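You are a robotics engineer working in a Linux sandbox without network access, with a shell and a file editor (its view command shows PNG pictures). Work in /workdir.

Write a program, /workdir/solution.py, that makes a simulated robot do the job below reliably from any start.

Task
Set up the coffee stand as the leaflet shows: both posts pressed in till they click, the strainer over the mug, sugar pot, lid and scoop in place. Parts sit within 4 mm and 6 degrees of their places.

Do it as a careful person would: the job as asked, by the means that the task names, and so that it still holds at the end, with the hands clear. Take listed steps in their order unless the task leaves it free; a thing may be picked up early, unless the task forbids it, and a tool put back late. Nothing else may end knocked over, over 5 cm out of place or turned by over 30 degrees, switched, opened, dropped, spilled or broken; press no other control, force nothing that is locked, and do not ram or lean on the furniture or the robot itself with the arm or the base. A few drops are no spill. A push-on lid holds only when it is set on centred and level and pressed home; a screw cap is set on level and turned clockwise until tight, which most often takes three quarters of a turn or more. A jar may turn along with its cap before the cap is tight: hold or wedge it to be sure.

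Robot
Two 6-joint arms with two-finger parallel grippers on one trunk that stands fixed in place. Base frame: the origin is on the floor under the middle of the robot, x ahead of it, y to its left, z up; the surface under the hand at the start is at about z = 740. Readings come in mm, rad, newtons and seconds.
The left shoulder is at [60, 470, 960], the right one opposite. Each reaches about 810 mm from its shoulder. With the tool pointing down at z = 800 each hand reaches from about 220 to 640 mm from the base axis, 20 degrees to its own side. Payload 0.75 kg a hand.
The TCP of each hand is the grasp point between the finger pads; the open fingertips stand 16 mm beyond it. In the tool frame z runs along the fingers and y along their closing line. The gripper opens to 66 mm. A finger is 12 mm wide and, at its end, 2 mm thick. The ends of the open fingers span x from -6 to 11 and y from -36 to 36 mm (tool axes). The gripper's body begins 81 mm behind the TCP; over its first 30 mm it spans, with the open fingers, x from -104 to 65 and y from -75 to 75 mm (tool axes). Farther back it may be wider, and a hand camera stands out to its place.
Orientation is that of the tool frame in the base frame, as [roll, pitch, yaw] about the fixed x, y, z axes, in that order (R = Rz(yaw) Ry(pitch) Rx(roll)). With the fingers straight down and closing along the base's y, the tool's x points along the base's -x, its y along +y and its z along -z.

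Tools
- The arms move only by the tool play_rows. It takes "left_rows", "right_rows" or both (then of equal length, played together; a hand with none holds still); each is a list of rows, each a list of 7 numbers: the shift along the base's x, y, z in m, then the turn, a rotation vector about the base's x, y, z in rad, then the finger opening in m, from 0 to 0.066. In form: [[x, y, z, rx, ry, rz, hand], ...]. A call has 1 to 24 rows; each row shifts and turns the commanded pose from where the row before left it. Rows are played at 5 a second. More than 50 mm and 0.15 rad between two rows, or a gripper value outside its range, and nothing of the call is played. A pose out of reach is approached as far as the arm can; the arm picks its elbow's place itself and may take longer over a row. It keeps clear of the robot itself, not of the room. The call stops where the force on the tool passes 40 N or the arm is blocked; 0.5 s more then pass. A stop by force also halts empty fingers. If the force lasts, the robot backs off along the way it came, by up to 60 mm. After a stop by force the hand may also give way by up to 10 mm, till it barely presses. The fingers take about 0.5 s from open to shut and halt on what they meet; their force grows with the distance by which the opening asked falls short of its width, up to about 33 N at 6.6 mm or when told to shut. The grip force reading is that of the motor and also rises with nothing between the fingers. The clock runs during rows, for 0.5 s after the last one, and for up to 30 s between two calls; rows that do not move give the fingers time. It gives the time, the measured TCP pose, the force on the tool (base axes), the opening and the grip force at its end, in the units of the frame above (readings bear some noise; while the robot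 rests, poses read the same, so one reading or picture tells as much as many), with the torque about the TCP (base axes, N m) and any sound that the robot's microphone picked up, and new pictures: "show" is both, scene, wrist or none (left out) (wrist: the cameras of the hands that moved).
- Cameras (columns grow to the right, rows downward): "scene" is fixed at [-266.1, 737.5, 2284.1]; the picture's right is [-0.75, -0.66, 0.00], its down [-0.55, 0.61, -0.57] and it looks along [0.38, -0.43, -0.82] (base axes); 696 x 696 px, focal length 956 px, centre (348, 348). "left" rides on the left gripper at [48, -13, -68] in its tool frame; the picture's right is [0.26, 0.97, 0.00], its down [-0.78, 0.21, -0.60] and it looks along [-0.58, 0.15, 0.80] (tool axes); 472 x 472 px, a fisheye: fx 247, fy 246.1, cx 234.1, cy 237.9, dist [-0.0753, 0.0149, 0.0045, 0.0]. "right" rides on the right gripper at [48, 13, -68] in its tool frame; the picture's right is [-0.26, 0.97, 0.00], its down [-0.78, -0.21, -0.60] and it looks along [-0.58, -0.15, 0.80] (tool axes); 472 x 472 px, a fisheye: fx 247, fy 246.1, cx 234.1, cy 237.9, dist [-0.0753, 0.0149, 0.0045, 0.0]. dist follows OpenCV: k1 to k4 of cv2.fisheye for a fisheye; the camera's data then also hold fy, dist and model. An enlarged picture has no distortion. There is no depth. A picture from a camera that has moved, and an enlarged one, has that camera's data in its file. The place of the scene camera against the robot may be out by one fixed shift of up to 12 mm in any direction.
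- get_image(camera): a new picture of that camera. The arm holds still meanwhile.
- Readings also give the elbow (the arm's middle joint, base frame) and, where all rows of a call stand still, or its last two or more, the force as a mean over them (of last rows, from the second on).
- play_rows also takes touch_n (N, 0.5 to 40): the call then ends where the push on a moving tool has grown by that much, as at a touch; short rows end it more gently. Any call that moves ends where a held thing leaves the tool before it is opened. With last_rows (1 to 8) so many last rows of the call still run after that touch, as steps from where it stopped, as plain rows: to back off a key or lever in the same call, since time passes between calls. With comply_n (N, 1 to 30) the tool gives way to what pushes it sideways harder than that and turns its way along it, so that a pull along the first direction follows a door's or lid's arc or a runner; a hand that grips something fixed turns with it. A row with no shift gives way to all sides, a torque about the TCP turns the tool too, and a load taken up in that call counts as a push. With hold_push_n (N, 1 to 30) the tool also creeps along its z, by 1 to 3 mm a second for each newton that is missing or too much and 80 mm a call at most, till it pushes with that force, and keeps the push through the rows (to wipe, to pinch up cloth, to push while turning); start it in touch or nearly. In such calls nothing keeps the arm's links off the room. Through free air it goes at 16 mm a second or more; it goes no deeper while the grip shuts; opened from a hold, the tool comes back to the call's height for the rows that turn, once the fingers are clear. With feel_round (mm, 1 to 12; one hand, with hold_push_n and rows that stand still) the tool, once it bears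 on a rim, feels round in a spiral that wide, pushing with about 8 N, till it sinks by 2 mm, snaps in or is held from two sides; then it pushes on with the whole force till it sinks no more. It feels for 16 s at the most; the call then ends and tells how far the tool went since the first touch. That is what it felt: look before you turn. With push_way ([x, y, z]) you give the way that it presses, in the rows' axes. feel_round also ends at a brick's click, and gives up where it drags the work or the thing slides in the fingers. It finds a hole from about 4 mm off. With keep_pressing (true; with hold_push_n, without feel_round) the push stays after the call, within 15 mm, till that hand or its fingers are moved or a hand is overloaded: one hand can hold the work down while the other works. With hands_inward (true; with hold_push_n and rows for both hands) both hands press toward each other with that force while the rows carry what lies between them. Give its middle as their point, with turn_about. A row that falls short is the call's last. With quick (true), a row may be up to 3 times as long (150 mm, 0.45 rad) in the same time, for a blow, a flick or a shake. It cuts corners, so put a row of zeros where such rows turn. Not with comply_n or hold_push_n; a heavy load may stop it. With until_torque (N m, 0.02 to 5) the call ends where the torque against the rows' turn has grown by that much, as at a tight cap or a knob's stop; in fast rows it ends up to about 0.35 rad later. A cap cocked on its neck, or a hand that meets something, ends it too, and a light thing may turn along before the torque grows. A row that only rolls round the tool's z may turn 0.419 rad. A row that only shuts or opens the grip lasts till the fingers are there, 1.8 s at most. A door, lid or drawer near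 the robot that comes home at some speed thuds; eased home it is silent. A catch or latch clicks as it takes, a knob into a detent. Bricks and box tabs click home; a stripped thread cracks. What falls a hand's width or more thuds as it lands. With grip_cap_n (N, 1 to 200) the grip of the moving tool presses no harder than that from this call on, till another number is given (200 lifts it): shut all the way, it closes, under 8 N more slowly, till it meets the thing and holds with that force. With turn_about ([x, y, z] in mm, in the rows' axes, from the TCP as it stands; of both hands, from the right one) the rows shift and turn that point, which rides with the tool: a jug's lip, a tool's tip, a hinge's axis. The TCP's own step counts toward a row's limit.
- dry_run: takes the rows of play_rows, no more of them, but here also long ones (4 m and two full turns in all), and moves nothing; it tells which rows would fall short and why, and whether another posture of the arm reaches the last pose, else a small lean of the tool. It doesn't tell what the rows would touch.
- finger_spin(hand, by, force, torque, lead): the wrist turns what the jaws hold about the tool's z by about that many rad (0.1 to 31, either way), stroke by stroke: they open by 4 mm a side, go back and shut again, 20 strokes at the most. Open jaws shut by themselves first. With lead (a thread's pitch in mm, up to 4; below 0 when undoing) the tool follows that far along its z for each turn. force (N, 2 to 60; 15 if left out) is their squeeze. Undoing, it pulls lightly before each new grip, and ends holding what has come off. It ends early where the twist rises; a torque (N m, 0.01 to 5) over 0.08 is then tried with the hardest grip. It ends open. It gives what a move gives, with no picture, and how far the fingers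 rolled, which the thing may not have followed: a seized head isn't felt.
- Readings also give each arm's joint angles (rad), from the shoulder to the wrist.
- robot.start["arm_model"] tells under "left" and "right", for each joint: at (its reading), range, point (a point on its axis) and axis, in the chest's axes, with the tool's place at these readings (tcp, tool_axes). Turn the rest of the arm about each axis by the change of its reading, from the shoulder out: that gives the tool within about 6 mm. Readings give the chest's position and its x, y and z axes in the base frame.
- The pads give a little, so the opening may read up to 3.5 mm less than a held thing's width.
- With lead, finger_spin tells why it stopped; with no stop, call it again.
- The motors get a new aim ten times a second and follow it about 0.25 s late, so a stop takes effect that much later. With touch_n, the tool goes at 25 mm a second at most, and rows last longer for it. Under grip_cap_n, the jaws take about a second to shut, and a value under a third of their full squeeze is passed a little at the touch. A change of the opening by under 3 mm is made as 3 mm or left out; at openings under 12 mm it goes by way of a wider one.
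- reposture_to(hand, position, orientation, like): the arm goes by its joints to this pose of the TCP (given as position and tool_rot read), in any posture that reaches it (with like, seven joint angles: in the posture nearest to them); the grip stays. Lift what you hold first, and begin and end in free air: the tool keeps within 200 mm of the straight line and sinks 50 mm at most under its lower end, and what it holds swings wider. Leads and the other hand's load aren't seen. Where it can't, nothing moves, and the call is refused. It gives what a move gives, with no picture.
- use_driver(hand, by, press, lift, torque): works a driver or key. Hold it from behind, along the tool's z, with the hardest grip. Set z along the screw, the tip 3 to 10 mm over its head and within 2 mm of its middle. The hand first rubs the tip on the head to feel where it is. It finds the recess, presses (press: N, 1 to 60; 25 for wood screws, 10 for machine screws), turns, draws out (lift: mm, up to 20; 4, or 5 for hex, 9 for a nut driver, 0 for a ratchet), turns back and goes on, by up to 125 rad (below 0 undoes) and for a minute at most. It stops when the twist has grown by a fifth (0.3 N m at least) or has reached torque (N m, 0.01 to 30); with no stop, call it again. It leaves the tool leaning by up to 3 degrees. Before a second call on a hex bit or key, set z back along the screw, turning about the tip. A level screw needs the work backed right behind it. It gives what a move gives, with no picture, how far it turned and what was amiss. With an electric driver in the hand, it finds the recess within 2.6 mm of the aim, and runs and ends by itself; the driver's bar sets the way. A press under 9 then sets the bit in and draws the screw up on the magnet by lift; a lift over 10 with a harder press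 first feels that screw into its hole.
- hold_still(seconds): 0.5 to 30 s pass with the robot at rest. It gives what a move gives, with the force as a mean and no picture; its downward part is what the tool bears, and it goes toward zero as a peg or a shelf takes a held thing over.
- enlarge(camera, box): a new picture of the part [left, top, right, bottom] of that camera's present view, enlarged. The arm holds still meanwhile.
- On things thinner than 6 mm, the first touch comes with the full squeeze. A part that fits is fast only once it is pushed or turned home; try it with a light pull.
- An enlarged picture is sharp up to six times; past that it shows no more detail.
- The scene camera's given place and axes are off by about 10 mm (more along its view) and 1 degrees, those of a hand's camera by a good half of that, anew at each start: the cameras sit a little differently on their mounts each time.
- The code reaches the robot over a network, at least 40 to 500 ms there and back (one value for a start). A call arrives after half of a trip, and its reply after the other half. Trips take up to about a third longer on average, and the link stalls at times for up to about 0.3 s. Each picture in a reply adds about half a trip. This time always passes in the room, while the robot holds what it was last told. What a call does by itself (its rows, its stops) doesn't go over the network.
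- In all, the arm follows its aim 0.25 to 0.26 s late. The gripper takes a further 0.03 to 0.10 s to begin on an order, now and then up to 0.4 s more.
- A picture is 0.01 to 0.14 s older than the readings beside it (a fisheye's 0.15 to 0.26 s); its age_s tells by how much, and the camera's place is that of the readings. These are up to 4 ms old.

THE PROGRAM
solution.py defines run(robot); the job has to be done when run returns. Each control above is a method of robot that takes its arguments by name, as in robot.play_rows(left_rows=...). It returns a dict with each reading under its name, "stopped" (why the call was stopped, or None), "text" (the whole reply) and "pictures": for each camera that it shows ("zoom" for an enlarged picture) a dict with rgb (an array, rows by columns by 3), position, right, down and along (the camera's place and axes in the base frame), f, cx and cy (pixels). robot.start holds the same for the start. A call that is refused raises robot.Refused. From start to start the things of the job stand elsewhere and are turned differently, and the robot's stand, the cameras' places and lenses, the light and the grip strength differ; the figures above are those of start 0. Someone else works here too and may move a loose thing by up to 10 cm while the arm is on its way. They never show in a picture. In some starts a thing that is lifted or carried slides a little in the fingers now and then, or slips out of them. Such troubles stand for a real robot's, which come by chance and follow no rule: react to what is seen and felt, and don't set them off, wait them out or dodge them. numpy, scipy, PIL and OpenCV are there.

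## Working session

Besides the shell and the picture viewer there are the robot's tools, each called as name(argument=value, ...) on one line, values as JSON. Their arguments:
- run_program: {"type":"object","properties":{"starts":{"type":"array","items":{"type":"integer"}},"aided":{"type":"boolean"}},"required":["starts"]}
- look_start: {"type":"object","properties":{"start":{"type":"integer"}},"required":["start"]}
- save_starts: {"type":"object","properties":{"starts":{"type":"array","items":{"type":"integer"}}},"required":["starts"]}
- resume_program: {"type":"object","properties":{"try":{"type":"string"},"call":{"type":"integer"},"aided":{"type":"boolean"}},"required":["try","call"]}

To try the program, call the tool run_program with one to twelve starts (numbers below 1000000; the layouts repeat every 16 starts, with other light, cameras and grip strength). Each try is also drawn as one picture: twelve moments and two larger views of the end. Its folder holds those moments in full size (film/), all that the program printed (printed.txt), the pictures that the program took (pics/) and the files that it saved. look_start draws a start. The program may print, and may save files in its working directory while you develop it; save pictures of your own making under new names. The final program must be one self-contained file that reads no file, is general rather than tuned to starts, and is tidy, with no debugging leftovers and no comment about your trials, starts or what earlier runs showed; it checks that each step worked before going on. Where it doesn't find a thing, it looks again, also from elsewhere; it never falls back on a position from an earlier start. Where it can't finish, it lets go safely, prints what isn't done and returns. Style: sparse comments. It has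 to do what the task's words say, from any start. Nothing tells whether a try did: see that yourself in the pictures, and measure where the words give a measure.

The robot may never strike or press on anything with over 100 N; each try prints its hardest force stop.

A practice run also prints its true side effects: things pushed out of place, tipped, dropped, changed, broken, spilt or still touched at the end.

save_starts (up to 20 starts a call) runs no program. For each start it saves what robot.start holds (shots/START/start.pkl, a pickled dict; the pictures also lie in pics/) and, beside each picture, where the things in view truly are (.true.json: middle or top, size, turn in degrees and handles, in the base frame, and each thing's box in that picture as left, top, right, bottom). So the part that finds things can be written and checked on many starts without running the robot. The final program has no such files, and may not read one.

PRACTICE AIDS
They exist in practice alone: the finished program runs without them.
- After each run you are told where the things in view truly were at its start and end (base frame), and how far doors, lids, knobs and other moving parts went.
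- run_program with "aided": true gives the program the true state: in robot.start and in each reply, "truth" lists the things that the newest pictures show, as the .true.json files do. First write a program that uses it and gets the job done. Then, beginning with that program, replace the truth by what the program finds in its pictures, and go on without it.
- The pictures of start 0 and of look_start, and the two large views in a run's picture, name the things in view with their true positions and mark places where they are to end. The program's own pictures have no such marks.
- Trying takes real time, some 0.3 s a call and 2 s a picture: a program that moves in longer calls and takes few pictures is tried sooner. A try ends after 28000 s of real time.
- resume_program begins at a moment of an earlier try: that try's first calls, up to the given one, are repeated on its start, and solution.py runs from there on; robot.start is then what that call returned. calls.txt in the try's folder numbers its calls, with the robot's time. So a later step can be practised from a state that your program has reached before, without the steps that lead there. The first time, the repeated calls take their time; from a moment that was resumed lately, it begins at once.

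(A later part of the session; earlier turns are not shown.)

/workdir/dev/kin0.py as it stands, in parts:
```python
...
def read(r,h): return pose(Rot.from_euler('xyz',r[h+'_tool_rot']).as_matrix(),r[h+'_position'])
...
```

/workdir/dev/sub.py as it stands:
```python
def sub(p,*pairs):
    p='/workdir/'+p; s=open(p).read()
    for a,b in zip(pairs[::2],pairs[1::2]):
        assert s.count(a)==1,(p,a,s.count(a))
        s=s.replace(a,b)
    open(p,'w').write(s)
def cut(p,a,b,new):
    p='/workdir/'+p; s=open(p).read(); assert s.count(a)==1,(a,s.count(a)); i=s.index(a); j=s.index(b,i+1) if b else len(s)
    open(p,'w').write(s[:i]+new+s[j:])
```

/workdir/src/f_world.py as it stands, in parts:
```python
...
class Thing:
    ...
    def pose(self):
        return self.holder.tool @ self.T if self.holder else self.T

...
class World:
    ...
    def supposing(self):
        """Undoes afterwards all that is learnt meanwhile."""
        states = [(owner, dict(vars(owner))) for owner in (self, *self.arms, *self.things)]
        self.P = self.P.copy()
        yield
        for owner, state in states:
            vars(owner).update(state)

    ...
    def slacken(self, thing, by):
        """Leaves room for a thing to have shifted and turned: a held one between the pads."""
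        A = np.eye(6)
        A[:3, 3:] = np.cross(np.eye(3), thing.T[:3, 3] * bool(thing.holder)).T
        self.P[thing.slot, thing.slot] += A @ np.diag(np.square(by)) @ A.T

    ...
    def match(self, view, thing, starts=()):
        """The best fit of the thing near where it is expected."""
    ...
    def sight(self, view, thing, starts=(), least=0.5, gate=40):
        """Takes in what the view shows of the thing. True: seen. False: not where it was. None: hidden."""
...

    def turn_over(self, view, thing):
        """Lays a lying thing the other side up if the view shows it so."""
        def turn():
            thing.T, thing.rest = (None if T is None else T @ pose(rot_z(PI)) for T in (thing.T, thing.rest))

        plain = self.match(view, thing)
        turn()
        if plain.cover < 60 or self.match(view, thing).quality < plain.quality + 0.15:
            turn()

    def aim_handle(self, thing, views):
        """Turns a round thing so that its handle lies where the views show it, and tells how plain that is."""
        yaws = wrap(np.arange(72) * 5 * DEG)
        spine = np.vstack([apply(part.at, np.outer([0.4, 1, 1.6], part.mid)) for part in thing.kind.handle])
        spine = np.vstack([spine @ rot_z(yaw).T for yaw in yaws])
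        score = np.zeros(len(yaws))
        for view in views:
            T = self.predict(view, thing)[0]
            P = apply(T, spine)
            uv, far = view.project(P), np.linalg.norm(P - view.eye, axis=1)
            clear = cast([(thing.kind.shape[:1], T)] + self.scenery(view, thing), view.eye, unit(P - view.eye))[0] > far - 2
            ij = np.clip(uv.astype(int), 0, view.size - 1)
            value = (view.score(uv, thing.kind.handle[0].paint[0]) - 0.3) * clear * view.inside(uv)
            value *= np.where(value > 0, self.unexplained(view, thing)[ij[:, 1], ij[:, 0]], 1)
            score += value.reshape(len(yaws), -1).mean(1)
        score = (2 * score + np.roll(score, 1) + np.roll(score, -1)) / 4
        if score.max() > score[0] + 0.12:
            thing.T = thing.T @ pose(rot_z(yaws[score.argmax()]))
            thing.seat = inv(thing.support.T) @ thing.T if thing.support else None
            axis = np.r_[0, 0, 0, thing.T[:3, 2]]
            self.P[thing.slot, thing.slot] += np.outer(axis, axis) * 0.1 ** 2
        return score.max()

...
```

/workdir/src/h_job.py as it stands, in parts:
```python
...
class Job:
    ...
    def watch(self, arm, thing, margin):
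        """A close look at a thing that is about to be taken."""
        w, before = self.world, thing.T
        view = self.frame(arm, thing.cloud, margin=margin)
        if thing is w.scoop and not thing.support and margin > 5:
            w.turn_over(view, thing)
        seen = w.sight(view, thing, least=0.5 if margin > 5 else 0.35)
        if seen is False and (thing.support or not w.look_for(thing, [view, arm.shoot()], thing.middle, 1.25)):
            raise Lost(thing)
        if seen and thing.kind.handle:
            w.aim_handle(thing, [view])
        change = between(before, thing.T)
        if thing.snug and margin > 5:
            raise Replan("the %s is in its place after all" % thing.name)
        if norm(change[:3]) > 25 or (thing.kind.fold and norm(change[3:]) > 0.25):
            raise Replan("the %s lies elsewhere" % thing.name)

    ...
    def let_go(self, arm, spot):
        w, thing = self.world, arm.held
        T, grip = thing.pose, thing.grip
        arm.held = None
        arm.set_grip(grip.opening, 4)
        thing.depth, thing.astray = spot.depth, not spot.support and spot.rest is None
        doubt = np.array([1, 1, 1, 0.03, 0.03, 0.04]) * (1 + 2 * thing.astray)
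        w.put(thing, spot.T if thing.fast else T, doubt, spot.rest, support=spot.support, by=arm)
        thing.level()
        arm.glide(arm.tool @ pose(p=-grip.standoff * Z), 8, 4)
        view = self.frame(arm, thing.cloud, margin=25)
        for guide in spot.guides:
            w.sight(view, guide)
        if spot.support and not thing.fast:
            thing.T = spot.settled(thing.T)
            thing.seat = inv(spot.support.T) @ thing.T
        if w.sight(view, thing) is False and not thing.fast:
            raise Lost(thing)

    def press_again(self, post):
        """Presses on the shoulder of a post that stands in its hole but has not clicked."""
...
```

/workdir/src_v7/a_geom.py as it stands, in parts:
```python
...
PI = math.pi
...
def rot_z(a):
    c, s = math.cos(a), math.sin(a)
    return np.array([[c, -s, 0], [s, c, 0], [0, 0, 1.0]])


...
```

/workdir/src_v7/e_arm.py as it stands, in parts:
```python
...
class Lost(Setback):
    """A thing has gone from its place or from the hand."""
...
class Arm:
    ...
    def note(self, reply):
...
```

```bash
cd /workdir && python3 - <<'E'
exec(open('dev/sub.py').read())
cut('src/f_world.py','    def turn_over(','    def aim_handle','''    def turn_over(self, view, thing):
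        """Turns a thing half round its axis, if the view shows it so."""
        def turn():
            thing.T, thing.rest, thing.seat = (None if T is None else T @ pose(rot_z(PI)) for T in (thing.T, thing.rest, thing.seat))

        fits = []
        for _ in range(2):
            with self.supposing():
                self.slacken(thing, (2, 2, 2, 0.04, 0.04, 0.04))
                fits.append(self.match(view, thing))
            turn()
        note("  sides", *[f"{f.quality:.2f}/{f.cover:.0f}" for f in fits])
        if min(fit.cover for fit in fits) > 60 and fits[1].quality > max(0.8, fits[0].quality + 0.03):
            turn()

''')
sub('src/h_job.py','''        if thing is w.scoop and not thing.support and margin > 5:
''','''        if thing is w.scoop:
''','''        if w.sight(view, thing) is False and not thing.fast:
            raise Lost(thing)

    def press_again''','''        if thing is w.scoop:
            w.turn_over(view, thing)
        if w.sight(view, thing) is False and not thing.fast:
            raise Lost(thing)

    def press_again''')
E
awk '$1>414 && $1<860' runs/019_start77/log.txt | grep -vE "see (block|post|mug|pot|lid|yoke|rest|strainer)|settle|stair" | awk '!($1>450 && $1<640)' | cut -c1-190 | head -90
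```

```text
 414.9 #217    see base p217 True q1.00 c142 d[-0.3 -0.4 -0.3][ 0.  -0.1 -0. ] err[ 2.3 -1.7 -0.1] true[591.0, 184.0, 752.0] yaw-93/-93 tilt0/0
 414.9 #217 ===== lid
 414.9 #217 PLAN scoop left cost12.3 w30 gc2.5 lean46>66 to base[597.8 275.2 750. ] [4.0s]
 424.9 #220    see scoop p220 True q1.00 c118 d[-3.5 -1.6  1.4][-0.2  0.2 -0.1] err[ 5.5 -1.3  0.7] true[726.0, 435.0, 746.0] yaw-172/-172 tilt90/90
 429.3 #222    see scoop p222 True q0.67 c169 d[-0.8  0.8  0.1][ 0.   0.  -0.2] err[ 5.1 -1.   0.3] true[726.0, 435.0, 746.0] yaw-172/-172 tilt90/90
 432.6 #224    see scoop p224 True q0.81 c143 d[-0.1 -0.1 -0.1][ 0.3  0.2 -0.1] err[ 5.2 -1.1  0.4] true[726.0, 435.0, 746.0] yaw-172/-172 tilt90/90
 437.0 #226   at [ 0.5 -0.6 -1.1] [-8.7 -1.   4.2]
 439.4 #227   grip 0 -> 0.0 f[-2.  -0.   2.6] [0.0s]
 441.1 #228   grip 44 -> 44.1 f[-1.2 -0.1  1.6] [0.0s]
 443.5 #229 SETBACK the fingers shut to 0 mm on the scoop
 443.5 #229 PLAN scoop left cost15.3 w30 gc2.5 lean46>66 to base[598.6 274.7 749.9] [1.9s]
 448.3 #232    see scoop p232 False q0.07 c121 d[-0.   0.  -0.2][-0.2 -0.3 -0. ] err[-24.8  21.9   0. ] true[756.0, 412.0, 746.0] yaw143/-172 tilt90/90
 448.3 #233    see scoop p233 True q0.98 c54 d[ 0.6 -0.3 -0.6][-0.2  0.5 -0.4] err[ 3.6 -1.2  0.4] true[756.0, 412.0, 746.0] yaw143/145 tilt90/90
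 448.3 #233    see scoop p233 True q0.98 c54 d[ 0.6 -0.3 -0.6][-0.2  0.5 -0.4] err[ 3.6 -1.2  0.4] true[756.0, 412.0, 746.0] yaw143/145 tilt90/90
 448.3 #233    see scoop p232 True q0.89 c88 d[-0.5  0.3  0.2][ 0.  -0.1 -0.1] err[ 2.9 -1.   0.1] true[756.0, 412.0, 746.0] yaw143/145 tilt90/90
 448.3 #233   find scoop True [0.6s]
 448.3 #233 SETBACK the scoop lies elsewhere
 448.3 #233 PLAN scoop none [3.5s]
 448.3 #233 PLAN scoop left cost13.9 w12 gc3.2 lean37>37 to None[395.  296.9 746. ] [1.2s]
 448.3 #233 PLAN scoop left cost17.7 w12 gc3.2 lean37>37 to None[420.  296.9 746. ] [5.5s]
 448.3 #233 PLAN scoop none [3.7s]
 448.3 #233 PLAN scoop none [1.0s]
 448.3 #233 PLAN scoop none [4.0s]
 448.3 #233 PLAN scoop left cost17.7 w12 gc3.2 lean37>37 to None[420.  296.9 746. ] [4.2s]
 448.3 #233 PLAN scoop left cost14.1 w12 gc3.2 lean37>37 to None[420.  296.9 746. ] [3.3s]
 448.3 #233 PLAN scoop left cost17.5 w12 gc3.2 lean37>37 to None[395.  296.9 746. ] [3.7s]
 448.3 #233 PLAN scoop none [3.0s]
 448.3 #233 PLAN scoop none [1.4s]
 448.3 #233 PLAN scoop none [1.9s]
 448.3 #233 REMEDY make_room scoop False [33.0s]
 448.3 #233 REMEDY open_route scoop True [33.0s]
 448.3 #233 PLAN scoop none [4.1s]
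 448.3 #233 PLAN scoop left cost13.9 w12 gc3.2 lean37>37 to None[395.  296.9 746. ] [2.3s]
 448.3 #233 PLAN scoop left cost17.7 w12 gc3.2 lean37>37 to None[420.  296.9 746. ] [4.2s]
 448.3 #233 PLAN scoop none [2.2s]
 448.3 #233 PLAN scoop none [6.6s]
 448.3 #233 PLAN scoop none [4.2s]
 448.3 #233 PLAN scoop left cost17.7 w12 gc3.2 lean37>37 to None[420.  296.9 746. ] [5.9s]
 448.3 #233 PLAN scoop left cost14.1 w12 gc3.2 lean37>37 to None[420.  296.9 746. ] [3.2s]
 448.3 #233 PLAN scoop left cost17.5 w12 gc3.2 lean37>37 to None[395.  296.9 746. ] [3.3s]
 448.3 #233 PLAN scoop none [2.6s]
 448.3 #233 PLAN scoop none [2.4s]
 448.3 #233 PLAN scoop none [2.0s]
 448.3 #233 REMEDY make_room scoop False [39.1s]
 448.3 #233 PLAN scoop none [5.0s]
 448.3 #233 PLAN post_a left cost4.2 w17.2 gc0.0 lean46>46 to scoop[777.8 392.6 743.5] [0.4s]
 448.3 #233 PLAN post_b left cost4.2 w17.2 gc0.0 lean46>46 to scoop[777.8 392.6 743.5] [0.2s]
 448.3 #233 PLAN post_b left cost4.2 w17.2 gc0.0 lean46>46 to scoop[777.8 392.6 743.5] [0.2s]
 644.0 #306    see scoop p306 True q0.99 c191 d[ 0.4  0.4 -0.2][0.2 0.  0.1] err[ 3.7 -0.8 -0.3] true[416.0, 245.0, 746.0] yaw0/0 tilt90/90
 649.5 #309    see scoop p309 True q0.98 c200 d[-0.1  0.  -0.3][-0. -0.  0.] err[ 3.7 -0.9 -0.4] true[416.0, 245.0, 746.0] yaw0/0 tilt90/90
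 655.9 #312   at [-0.7 -0.2  0.3] [-2.8  2.3  3.4]
 658.0 #313   grip 0 -> 27.1 f[-0.9  0.3  6.2] [0.0s]
 659.6 #314 STOP play_rows stopped in row 3 (left hand): the held thing left the tool; the commanded pose is now the measured one
 659.6 #314 SETBACK the scoop is not where it was
 661.7 #315   grip 44 -> 44.1 f[ 4.3 -4.2 -0.8] [0.0s]
 667.8 #318    see base p318 True q0.99 c73 d[-0.7 -2.5  0.5][-0.1  0.1 -0.2] err[ 3.6 -2.3  0. ] true[591.0, 184.0, 752.0] yaw-93/-93 tilt0/0
 667.8 #318   INQ0 scoop wide p318 1.33[1.26][417. 286. 746.]t90 1.29[1.22][416. 287. 746.]t90 true [([413.0, 288.0, 746.0], 90)] [1s]
 667.8 #319   INQ1 scoop close p319 1.22[1.15][416. 286. 746.]t90 1.22[1.15][416. 286. 746.]t90 true [([413.0, 288.0, 746.0], 90)] [4s]
 678.2 #321    see base p321 True q0.94 c26 d[ 1.2 -0.4  1.6][-0.  -0.1 -0.1] err[ 3.5 -2.2  0.1] true[591.0, 184.0, 752.0] yaw-93/-93 tilt0/0
 678.2 #321   INQ2 scoop wide p321 1.07[1.0][417. 286. 746.]t90 1.05[0.98][417. 287. 746.]t90 true [([413.0, 288.0, 746.0], 90)] [1s]
 678.2 #322   INQ3 scoop close p322 1.08[0.87, 1.15][416. 287. 746.]t90 1.08[0.87, 1.15][416. 287. 746.]t90 true [([413.0, 288.0, 746.0], 90)] [8s]
 678.2 #322    see scoop p322 True q0.99 c93 d[ 0.1 -1.4 -0. ][-0.2  0.1  0.3] err[ 3.9 -1.9  0.2] true[413.0, 288.0, 746.0] yaw-5/-5 tilt90/90
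 678.2 #322    see scoop p319 True q0.99 c162 d[-0.2  1.7 -0.9][ 0.1 -0.  -0.1] err[ 3.6 -0.7 -0.7] true[413.0, 288.0, 746.0] yaw-5/-5 tilt90/90
 678.2 #322 PLAN scoop left cost10.4 w30 gc2.5 lean35>57 to base[599.4 275.  749.9] [9.7s]
 702.7 #325    see scoop p325 True q0.96 c157 d[ 0.4 -0.7  0.7][ 0.1 -0.1  0.1] err[ 3.9 -1.1 -0.1] true[413.0, 288.0, 746.0] yaw-5/-5 tilt90/90
 706.6 #327    see scoop p327 True q0.98 c195 d[0.  0.5 0.3][0.2 0.  0. ] err[ 4.  -1.1 -0.1] true[413.0, 288.0, 746.0] yaw-5/-5 tilt90/90
 712.0 #330    see scoop p330 True q0.97 c198 d[ 0.  -0.1 -0.1][-0. -0.  0.] err[ 4.1 -1.2 -0.2] true[413.0, 288.0, 746.0] yaw-5/-5 tilt90/90
 716.4 #332   at [-0.3 -1.  -0. ] [-2.4  1.6  1.8]
 718.5 #333   grip 0 -> 27.1 f[-0.7  0.2  3.7] [0.0s]
 721.0 #335    see scoop* p335 True q0.96 c173 d[-4.5  0.4 -4.3][-1.8 -0.7  2.8] err[ 3.2 -1.6 -0.5] true[415.0, 288.0, 772.0] yaw-2/-1 tilt88/88
 721.0 #335 PLAN scoop left cost7.5 w30 gc0.0 lean35>55 to base[599.4 275.  750. ] [4.0s]
 734.9 #338    see scoop* p338 True q0.93 c86 d[ 0.   0.2 -0. ][ 0.1 -0.  -0.2] err[ 2.8 -1.5  2.1] true[597.0, 277.0, 854.0] yaw163/163 tilt2/2
 734.9 #338    see base p338 True q0.97 c48 d[-0.6  0.9  0.8][ 0.1  0.1 -0.2] err[ 3.  -1.6  0.3] true[591.0, 184.0, 752.0] yaw-93/-93 tilt0/0
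 734.9 #339    see scoop* p339 True q0.95 c65 d[0.  0.1 0. ][ 0. -0. -0.] err[ 3.  -1.9  1.5] true[597.0, 277.0, 854.0] yaw163/163 tilt2/2
 734.9 #339    see base p339 True q1.00 c56 d[-0.2 -0.2  0.4][-0.1 -0.1 -0.1] err[ 2.7 -1.5  0.2] true[591.0, 184.0, 752.0] yaw-93/-93 tilt0/0
 747.3 #345    see scoop* p345 True q0.89 c53 d[0.1 0.  0. ][-0.  -0.1  0.1] err[ 2.7 -1.7  0. ] true[597.0, 278.0, 822.0] yaw162/162 tilt1/0
 747.3 #345    see base p345 True q0.92 c51 d[-0.3  0.1 -0.1][-0. -0.  0.] err[ 2.3 -1.3  0.1] true[591.0, 184.0, 752.0] yaw-93/-93 tilt0/0
 751.6 #348    see scoop* p348 True q0.94 c49 d[0.1 0.1 0. ][-0.  -0.   0.1] err[ 2.5 -1.7  0.5] true[598.0, 275.0, 818.0] yaw162/162 tilt1/1
 751.6 #348    see base p348 True q0.84 c51 d[-0.1  0.3 -0.2][ 0.1 -0.1 -0.1] err[ 2.2 -1.  -0. ] true[591.0, 184.0, 752.0] yaw-93/-93 tilt0/0
 756.4 #350 entry -3.6 [-0.7  0.7] [-6.7  4.7  1.8]
 758.6 #351 down -0.5 [ 9.3 -7.3 -3.1]
 759.9 #353    see scoop* p353 True q0.94 c36 d[5.2 0.1 0.4][-1.  -2.9  1.2] err[2.8 0.2 0.8] true[594.0, 280.0, 800.0] yaw162/163 tilt5/3
 759.9 #353    see base p353 True q0.85 c29 d[-0.   0.   0.3][-0.1  0.1  0. ] err[ 2.2 -0.9  0.2] true[591.0, 184.0, 752.0] yaw-93/-93 tilt0/0
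 759.9 #353 seen [ 0.7  3.3 -1.3 -1.1 -2.7  1.6]
 763.4 #354   grip 44 -> 44.3 f[-2.5  1.9  0.3] [0.0s]
 766.2 #356    see base p356 True q0.73 c44 d[ 0.1 -0.1 -0.4][-0.  -0.1 -0. ] err[ 2.2 -1.  -0.2] true[591.0, 184.0, 752.0] yaw-93/-93 tilt0/0
 766.2 #356    see scoop p356 True q0.89 c75 d[ 0.4 -0.7 -1.4][ 1.  -0.2 -0.7] err[ 2.9 -1.2  0.5] true[596.0, 277.0, 800.0] yaw163/162 tilt0/1
 766.2 #356 PLAN scoop left cost2.6 w30 gc0.3 lean40>41 to base[624.   96.2 747.7] [0.1s]
 772.5 #358    see base p358 True q0.91 c119 d[ 2.7 -1.3  1.9][-0.1 -0.3  0.6] err[ 2.7 -1.3  0.1] true[591.0, 184.0, 752.0] yaw-93/-93 tilt0/0
 772.5 #359    see scoop p359 True q0.83 c109 d[-0.5 -1.5 -0.7][-1.3  0.3 -0.4] err[ 2.6 -2.   0.7] true[596.0, 277.0, 800.0] yaw163/163 tilt0/0
```

```bash
cd /workdir && awk '$1>772 && $1<880' runs/019_start77/log.txt | grep -vE "see (block|post|mug|pot|lid|yoke|rest|strainer)" | cut -c1-175 | head -70; awk '$1>1237 && $1<1335' runs/019_start77/log.txt | grep -E "entry|down|seen|PLAN"; tail -n +1 runs/019_start77/log.txt | awk '$1>1320 && $1<1335' | cut -c1-175
```

```text
 772.5 #358    see base p358 True q0.91 c119 d[ 2.7 -1.3  1.9][-0.1 -0.3  0.6] err[ 2.7 -1.3  0.1] true[591.0, 184.0, 752.0] yaw-93/-93 tilt0/0
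 772.5 #359    see scoop p359 True q0.83 c109 d[-0.5 -1.5 -0.7][-1.3  0.3 -0.4] err[ 2.6 -2.   0.7] true[596.0, 277.0, 800.0] yaw163/163 tilt0/0
 775.9 #361    see scoop p361 True q0.88 c137 d[-0.3 -0.  -0.9][-0.1 -0.1 -0.1] err[ 2.4 -2.   0.4] true[596.0, 277.0, 800.0] yaw163/162 tilt0/0
 783.4 #364   settle [ 0.  -0.3 -1. ][-0.5 -1.  -1.9] f[15.3 -0.7 -1.6] [0.0s]
 787.2 #366    see scoop p366 True q0.61 c130 d[ 0.2  0.4 -0. ][ 0.1 -0.3  0. ] err[ 2.3 -1.7  0.4] true[596.0, 277.0, 800.0] yaw163/162 tilt0/0
 790.3 #367   settle [-0.  -0.6 -0.4][-0.1 -0.6 -1. ] f[-12.1   1.1   1.1] [0.0s]
 792.3 #368   at [-0.7  1.6 -0.7] [-6.3  1.   1.5]
 794.3 #369   grip 0 -> 25.8 f[-2.8  0.7  2.5] [0.0s]
 796.9 #371    see scoop* p371 True q0.61 c110 d[-0.6  0.  -0.2][0.2 0.3 0.1] err[ 2.2 -1.4 -0.3] true[597.0, 274.0, 831.0] yaw163/163 tilt0/0
 796.9 #371 PLAN scoop left cost0.6 w30 gc0.0 lean41>41 to base[625.3  95.7 747.9] [0.0s]
 812.6 #375    see scoop* p375 True q0.60 c47 d[-0.2  0.   0.1][ 0.  -0.1 -0.1] err[ 2.3  3.4 -3.6] true[619.0, 97.0, 858.0] yaw-98/-96 tilt8/2
 812.6 #375    see base p375 True q0.96 c40 d[-0.6  1.  -0.6][0.2 0.1 0.1] err[ 2.8 -1.5 -0.1] true[591.0, 184.0, 752.0] yaw-93/-93 tilt0/0
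 812.6 #376    see scoop* p376 False q0.34 c120 d[0. 0. 0.][0. 0. 0.] err[ 2.4  2.7 -2.9] true[619.0, 97.0, 858.0] yaw-98/-96 tilt8/2
 812.6 #376    see scoop* p376 False q0.47 c111 d[0. 0. 0.][0. 0. 0.] err[ 2.4  2.7 -2.9] true[619.0, 97.0, 858.0] yaw-98/-96 tilt8/2
 812.6 #376    see scoop* p376 True q0.56 c120 d[-0.7  0.9  2.3][ 0.7 -0.3 -2.8] err[ 1.4  2.9 -0.6] true[619.0, 97.0, 858.0] yaw-98/-99 tilt8/2
 812.6 #376    see base p376 True q0.98 c39 d[-0.3  0.3 -0.4][ 0.  0. -0.] err[ 2.6 -1.4 -0.1] true[591.0, 184.0, 752.0] yaw-93/-93 tilt0/0
 825.4 #381   settle [ 0.8  1.  -0.3][-2.2 -1.   4.6] f[-9.   8.1  0.6] [0.0s]
 825.4 #382    see scoop* p382 True q0.69 c122 d[-0.1 -0.  -0.1][-0.   0.1 -0. ] err[ 2.1  2.7 -0. ] true[623.0, 90.0, 825.0] yaw-97/-98 tilt7/2
 825.4 #382    see base p382 True q0.99 c51 d[-0.  -0.3 -0.5][0.1 0.  0. ] err[ 2.7 -1.6 -0.2] true[591.0, 184.0, 752.0] yaw-93/-93 tilt0/0
 828.4 #383   stair 5.4 [-0.3  1.6]
 830.2 #384   stair 3.2 [ 0.4 -0.7]
 830.2 #385    see scoop* p385 True q0.64 c124 d[-0.1 -0.  -0. ][-0.  0.  0.] err[2.1 2.5 0.2] true[625.0, 90.0, 819.0] yaw-98/-98 tilt6/3
 830.2 #385    see base p385 True q1.00 c53 d[ 0.1 -0.   0. ][ 0.  0. -0.] err[ 2.8 -1.7 -0.1] true[591.0, 184.0, 752.0] yaw-93/-93 tilt0/0
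 833.0 #386   stair 1.4 [-0.2 -1.4]
 835.2 #387 entry 1.2 [ 2.  -1.1] [-2.8  1.5  4.2]
 839.8 #389   settle [-0.2  0.6  0.4][0.1 0.  0.1] f[10.3 -9.2 -1.9] [0.0s]
 839.8 #390    see scoop* p390 True q0.59 c121 d[-0.4 -0.  -0. ][ 0.   0.2 -0.1] err[2.2 2.9 0.4] true[623.0, 92.0, 824.0] yaw-93/-93 tilt9/0
 839.8 #390    see base p390 True q0.98 c59 d[-0.  -0.4 -0. ][-0. -0. -0.] err[ 2.8 -2.1 -0.1] true[591.0, 184.0, 752.0] yaw-93/-93 tilt0/0
 842.6 #391   stair 9.3 [ 1.1 -0.6]
 844.9 #392   stair 3.8 [0.6 0.5]
 844.9 #393    see scoop* p393 True q0.63 c116 d[-0.6  0.  -0. ][ 0.   0.3 -0.1] err[1.7 3.2 0.6] true[624.0, 93.0, 819.0] yaw-93/-93 tilt9/1
 844.9 #393    see base p393 True q0.99 c60 d[ 0.   0.3 -0.1][-0.  0.  0.] err[ 2.8 -1.7 -0.1] true[591.0, 184.0, 752.0] yaw-93/-93 tilt0/0
 848.2 #394 entry 0.9 [ 0.8 -0.4] [-8.8  8.5  4.6]
 852.4 #396   settle [0.2 0.5 0.7][ 0.  -0.2  0.5] f[ 7.4 -6.3 -2.6] [0.0s]
 852.4 #397    see scoop* p397 True q0.59 c111 d[-0.4  0.  -0. ][ 0.   0.3 -0. ] err[3.  3.4 0.2] true[622.0, 93.0, 824.0] yaw-93/-94 tilt9/0
 852.4 #397    see base p397 True q0.99 c49 d[-0.1 -0.   0.1][-0. -0.  0.] err[ 2.7 -1.7 -0. ] true[591.0, 184.0, 752.0] yaw-93/-93 tilt0/0
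 855.4 #398   stair 3.6 [-0.8  0.8]
 857.2 #399   stair 3.4 [-0.4  1.2]
 857.2 #400    see scoop* p400 True q0.64 c110 d[-0.6 -0.  -0. ][-0.   0.4 -0. ] err[2.  3.3 0.2] true[623.0, 94.0, 819.0] yaw-93/-94 tilt9/1
 857.2 #400    see base p400 True q1.00 c49 d[-0. -0.  0.][-0. -0. -0.] err[ 2.7 -1.7 -0. ] true[591.0, 184.0, 752.0] yaw-93/-93 tilt0/0
 860.0 #401   stair 1.3 [ 0.3 -0. ]
 862.2 #402 entry 0.6 [0.8 1.4] [-8.1  7.   4.7]
 864.5 #403   settle [-0.3 -1.6  0.3][-0.  -0.8  0.5] f[10.2 -8.8 -2.3] [0.0s]
 864.5 #404    see scoop* p404 True q0.62 c110 d[-0.4 -0.  -0. ][-0.   0.2 -0. ] err[2.4 3.1 1. ] true[624.0, 93.0, 824.0] yaw-93/-94 tilt9/1
 864.5 #404    see base p404 True q0.98 c59 d[ 0.1  0.  -0.1][ 0.1  0.  -0.1] err[ 2.8 -1.7 -0.1] true[591.0, 184.0, 752.0] yaw-93/-93 tilt0/0
 867.6 #405   stair 5.4 [-0.7  1.3]
 869.4 #406   stair 2.5 [-0.3  0.6]
 869.4 #407    see scoop* p407 True q0.64 c109 d[-0.3  0.   0. ][ 0.   0.2 -0. ] err[ 2.5  3.  -0.1] true[624.0, 91.0, 818.0] yaw-93/-94 tilt9/1
 869.4 #407    see base p407 True q1.00 c57 d[-0.1 -0.1 -0.1][-0. -0.  0.] err[ 2.7 -1.9 -0.1] true[591.0, 184.0, 752.0] yaw-93/-93 tilt0/0
 872.4 #408 entry 0.7 [ 2.5 -3.1] [-5.9  5.1  4.6]
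 876.3 #410   settle [ 0.4 -1.   0.6][0.  0.1 0.2] f[10.  -8.8 -2. ] [0.0s]
 876.3 #411    see scoop* p411 True q0.62 c111 d[-0.4 -0.  -0. ][-0.   0.3 -0. ] err[2.7 2.9 0.5] true[623.0, 94.0, 824.0] yaw-93/-93 tilt9/0
 876.3 #411    see base p411 True q1.00 c55 d[-0.1  0.   0. ][ 0.1  0.  -0.1] err[ 2.7 -1.9 -0.1] true[591.0, 184.0, 752.0] yaw-93/-93 tilt0/0
 879.2 #412   stair 4.0 [-0.3  0.1]
1237.3 #613 PLAN scoop left cost4.1 w30 gc0.0 lean62>62 to base[626.6  96.1 748.3] [3.4s]
1261.9 #624 entry 0.0 [2.5 0.1] [-6.5  6.3  5.5]
1275.3 #632 entry 0.3 [3.2 0.1] [-6.6  6.5  5.2]
1287.2 #639 entry -0.1 [ 0.2 -2. ] [-6.2  6.   4.8]
1297.2 #645 entry 0.3 [ 3.2 -1. ] [-6.8  6.4  5.3]
1309.4 #652 entry 0.7 [3.  1.5] [-6.7  6.   5.3]
1323.7 #660 entry -4.4 [-0.4 -0.7] [-3.9  4.9  2.9]
1327.3 #661 down -0.1 [-4.  4.  3.]
1328.5 #663 seen [ 1.3 -0.7 -0.4  0.1 -0.3  0.1]
1334.2 #666 PLAN post_b left cost0.3 w17.2 gc0.0 lean20>20 to base[592.8 160.3 750.1] [0.1s]
1321.5 #659   stair 1.2 [0.5 0. ]
1323.7 #660 entry -4.4 [-0.4 -0.7] [-3.9  4.9  2.9]
1327.3 #661 down -0.1 [-4.  4.  3.]
1328.5 #663    see scoop* p663 True q0.92 c108 d[-0. -0.  0.][-0. -0.  0.] err[ 2.9 -1.1  0.1] true[624.0, 97.0, 800.0] yaw-93/-93 tilt1/0
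1328.5 #663    see base p663 True q0.87 c53 d[-0.3  0.4  0.6][-0.1  0.  -0. ] err[ 3.1 -0.8  0.3] true[591.0, 184.0, 752.0] yaw-93/-93 tilt0/0
1328.5 #663 seen [ 1.3 -0.7 -0.4  0.1 -0.3  0.1]
1330.9 #664   grip 46.0 -> 46.4 f[-1.3  1.7 -0.3] [0.0s]
1334.2 #666    see base p666 True q0.91 c78 d[-0.2  0.1  0. ][ 0.1 -0.  -0. ] err[ 2.9 -0.7  0.2] true[591.0, 184.0, 752.0] yaw-93/-93 tilt0/0
1334.2 #666    see scoop p666 True q0.98 c168 d[-0.2 -0.1 -0.4][ 0.2 -0.4  0.5] err[ 2.3 -1.4 -0.2] true[624.0, 97.0, 800.0] yaw-92/-92 tilt0/0
1334.2 #666 ===== scoop
1334.2 #666 PLAN post_b left cost0.3 w17.2 gc0.0 lean20>20 to base[592.8 160.3 750.1] [0.1s]
```

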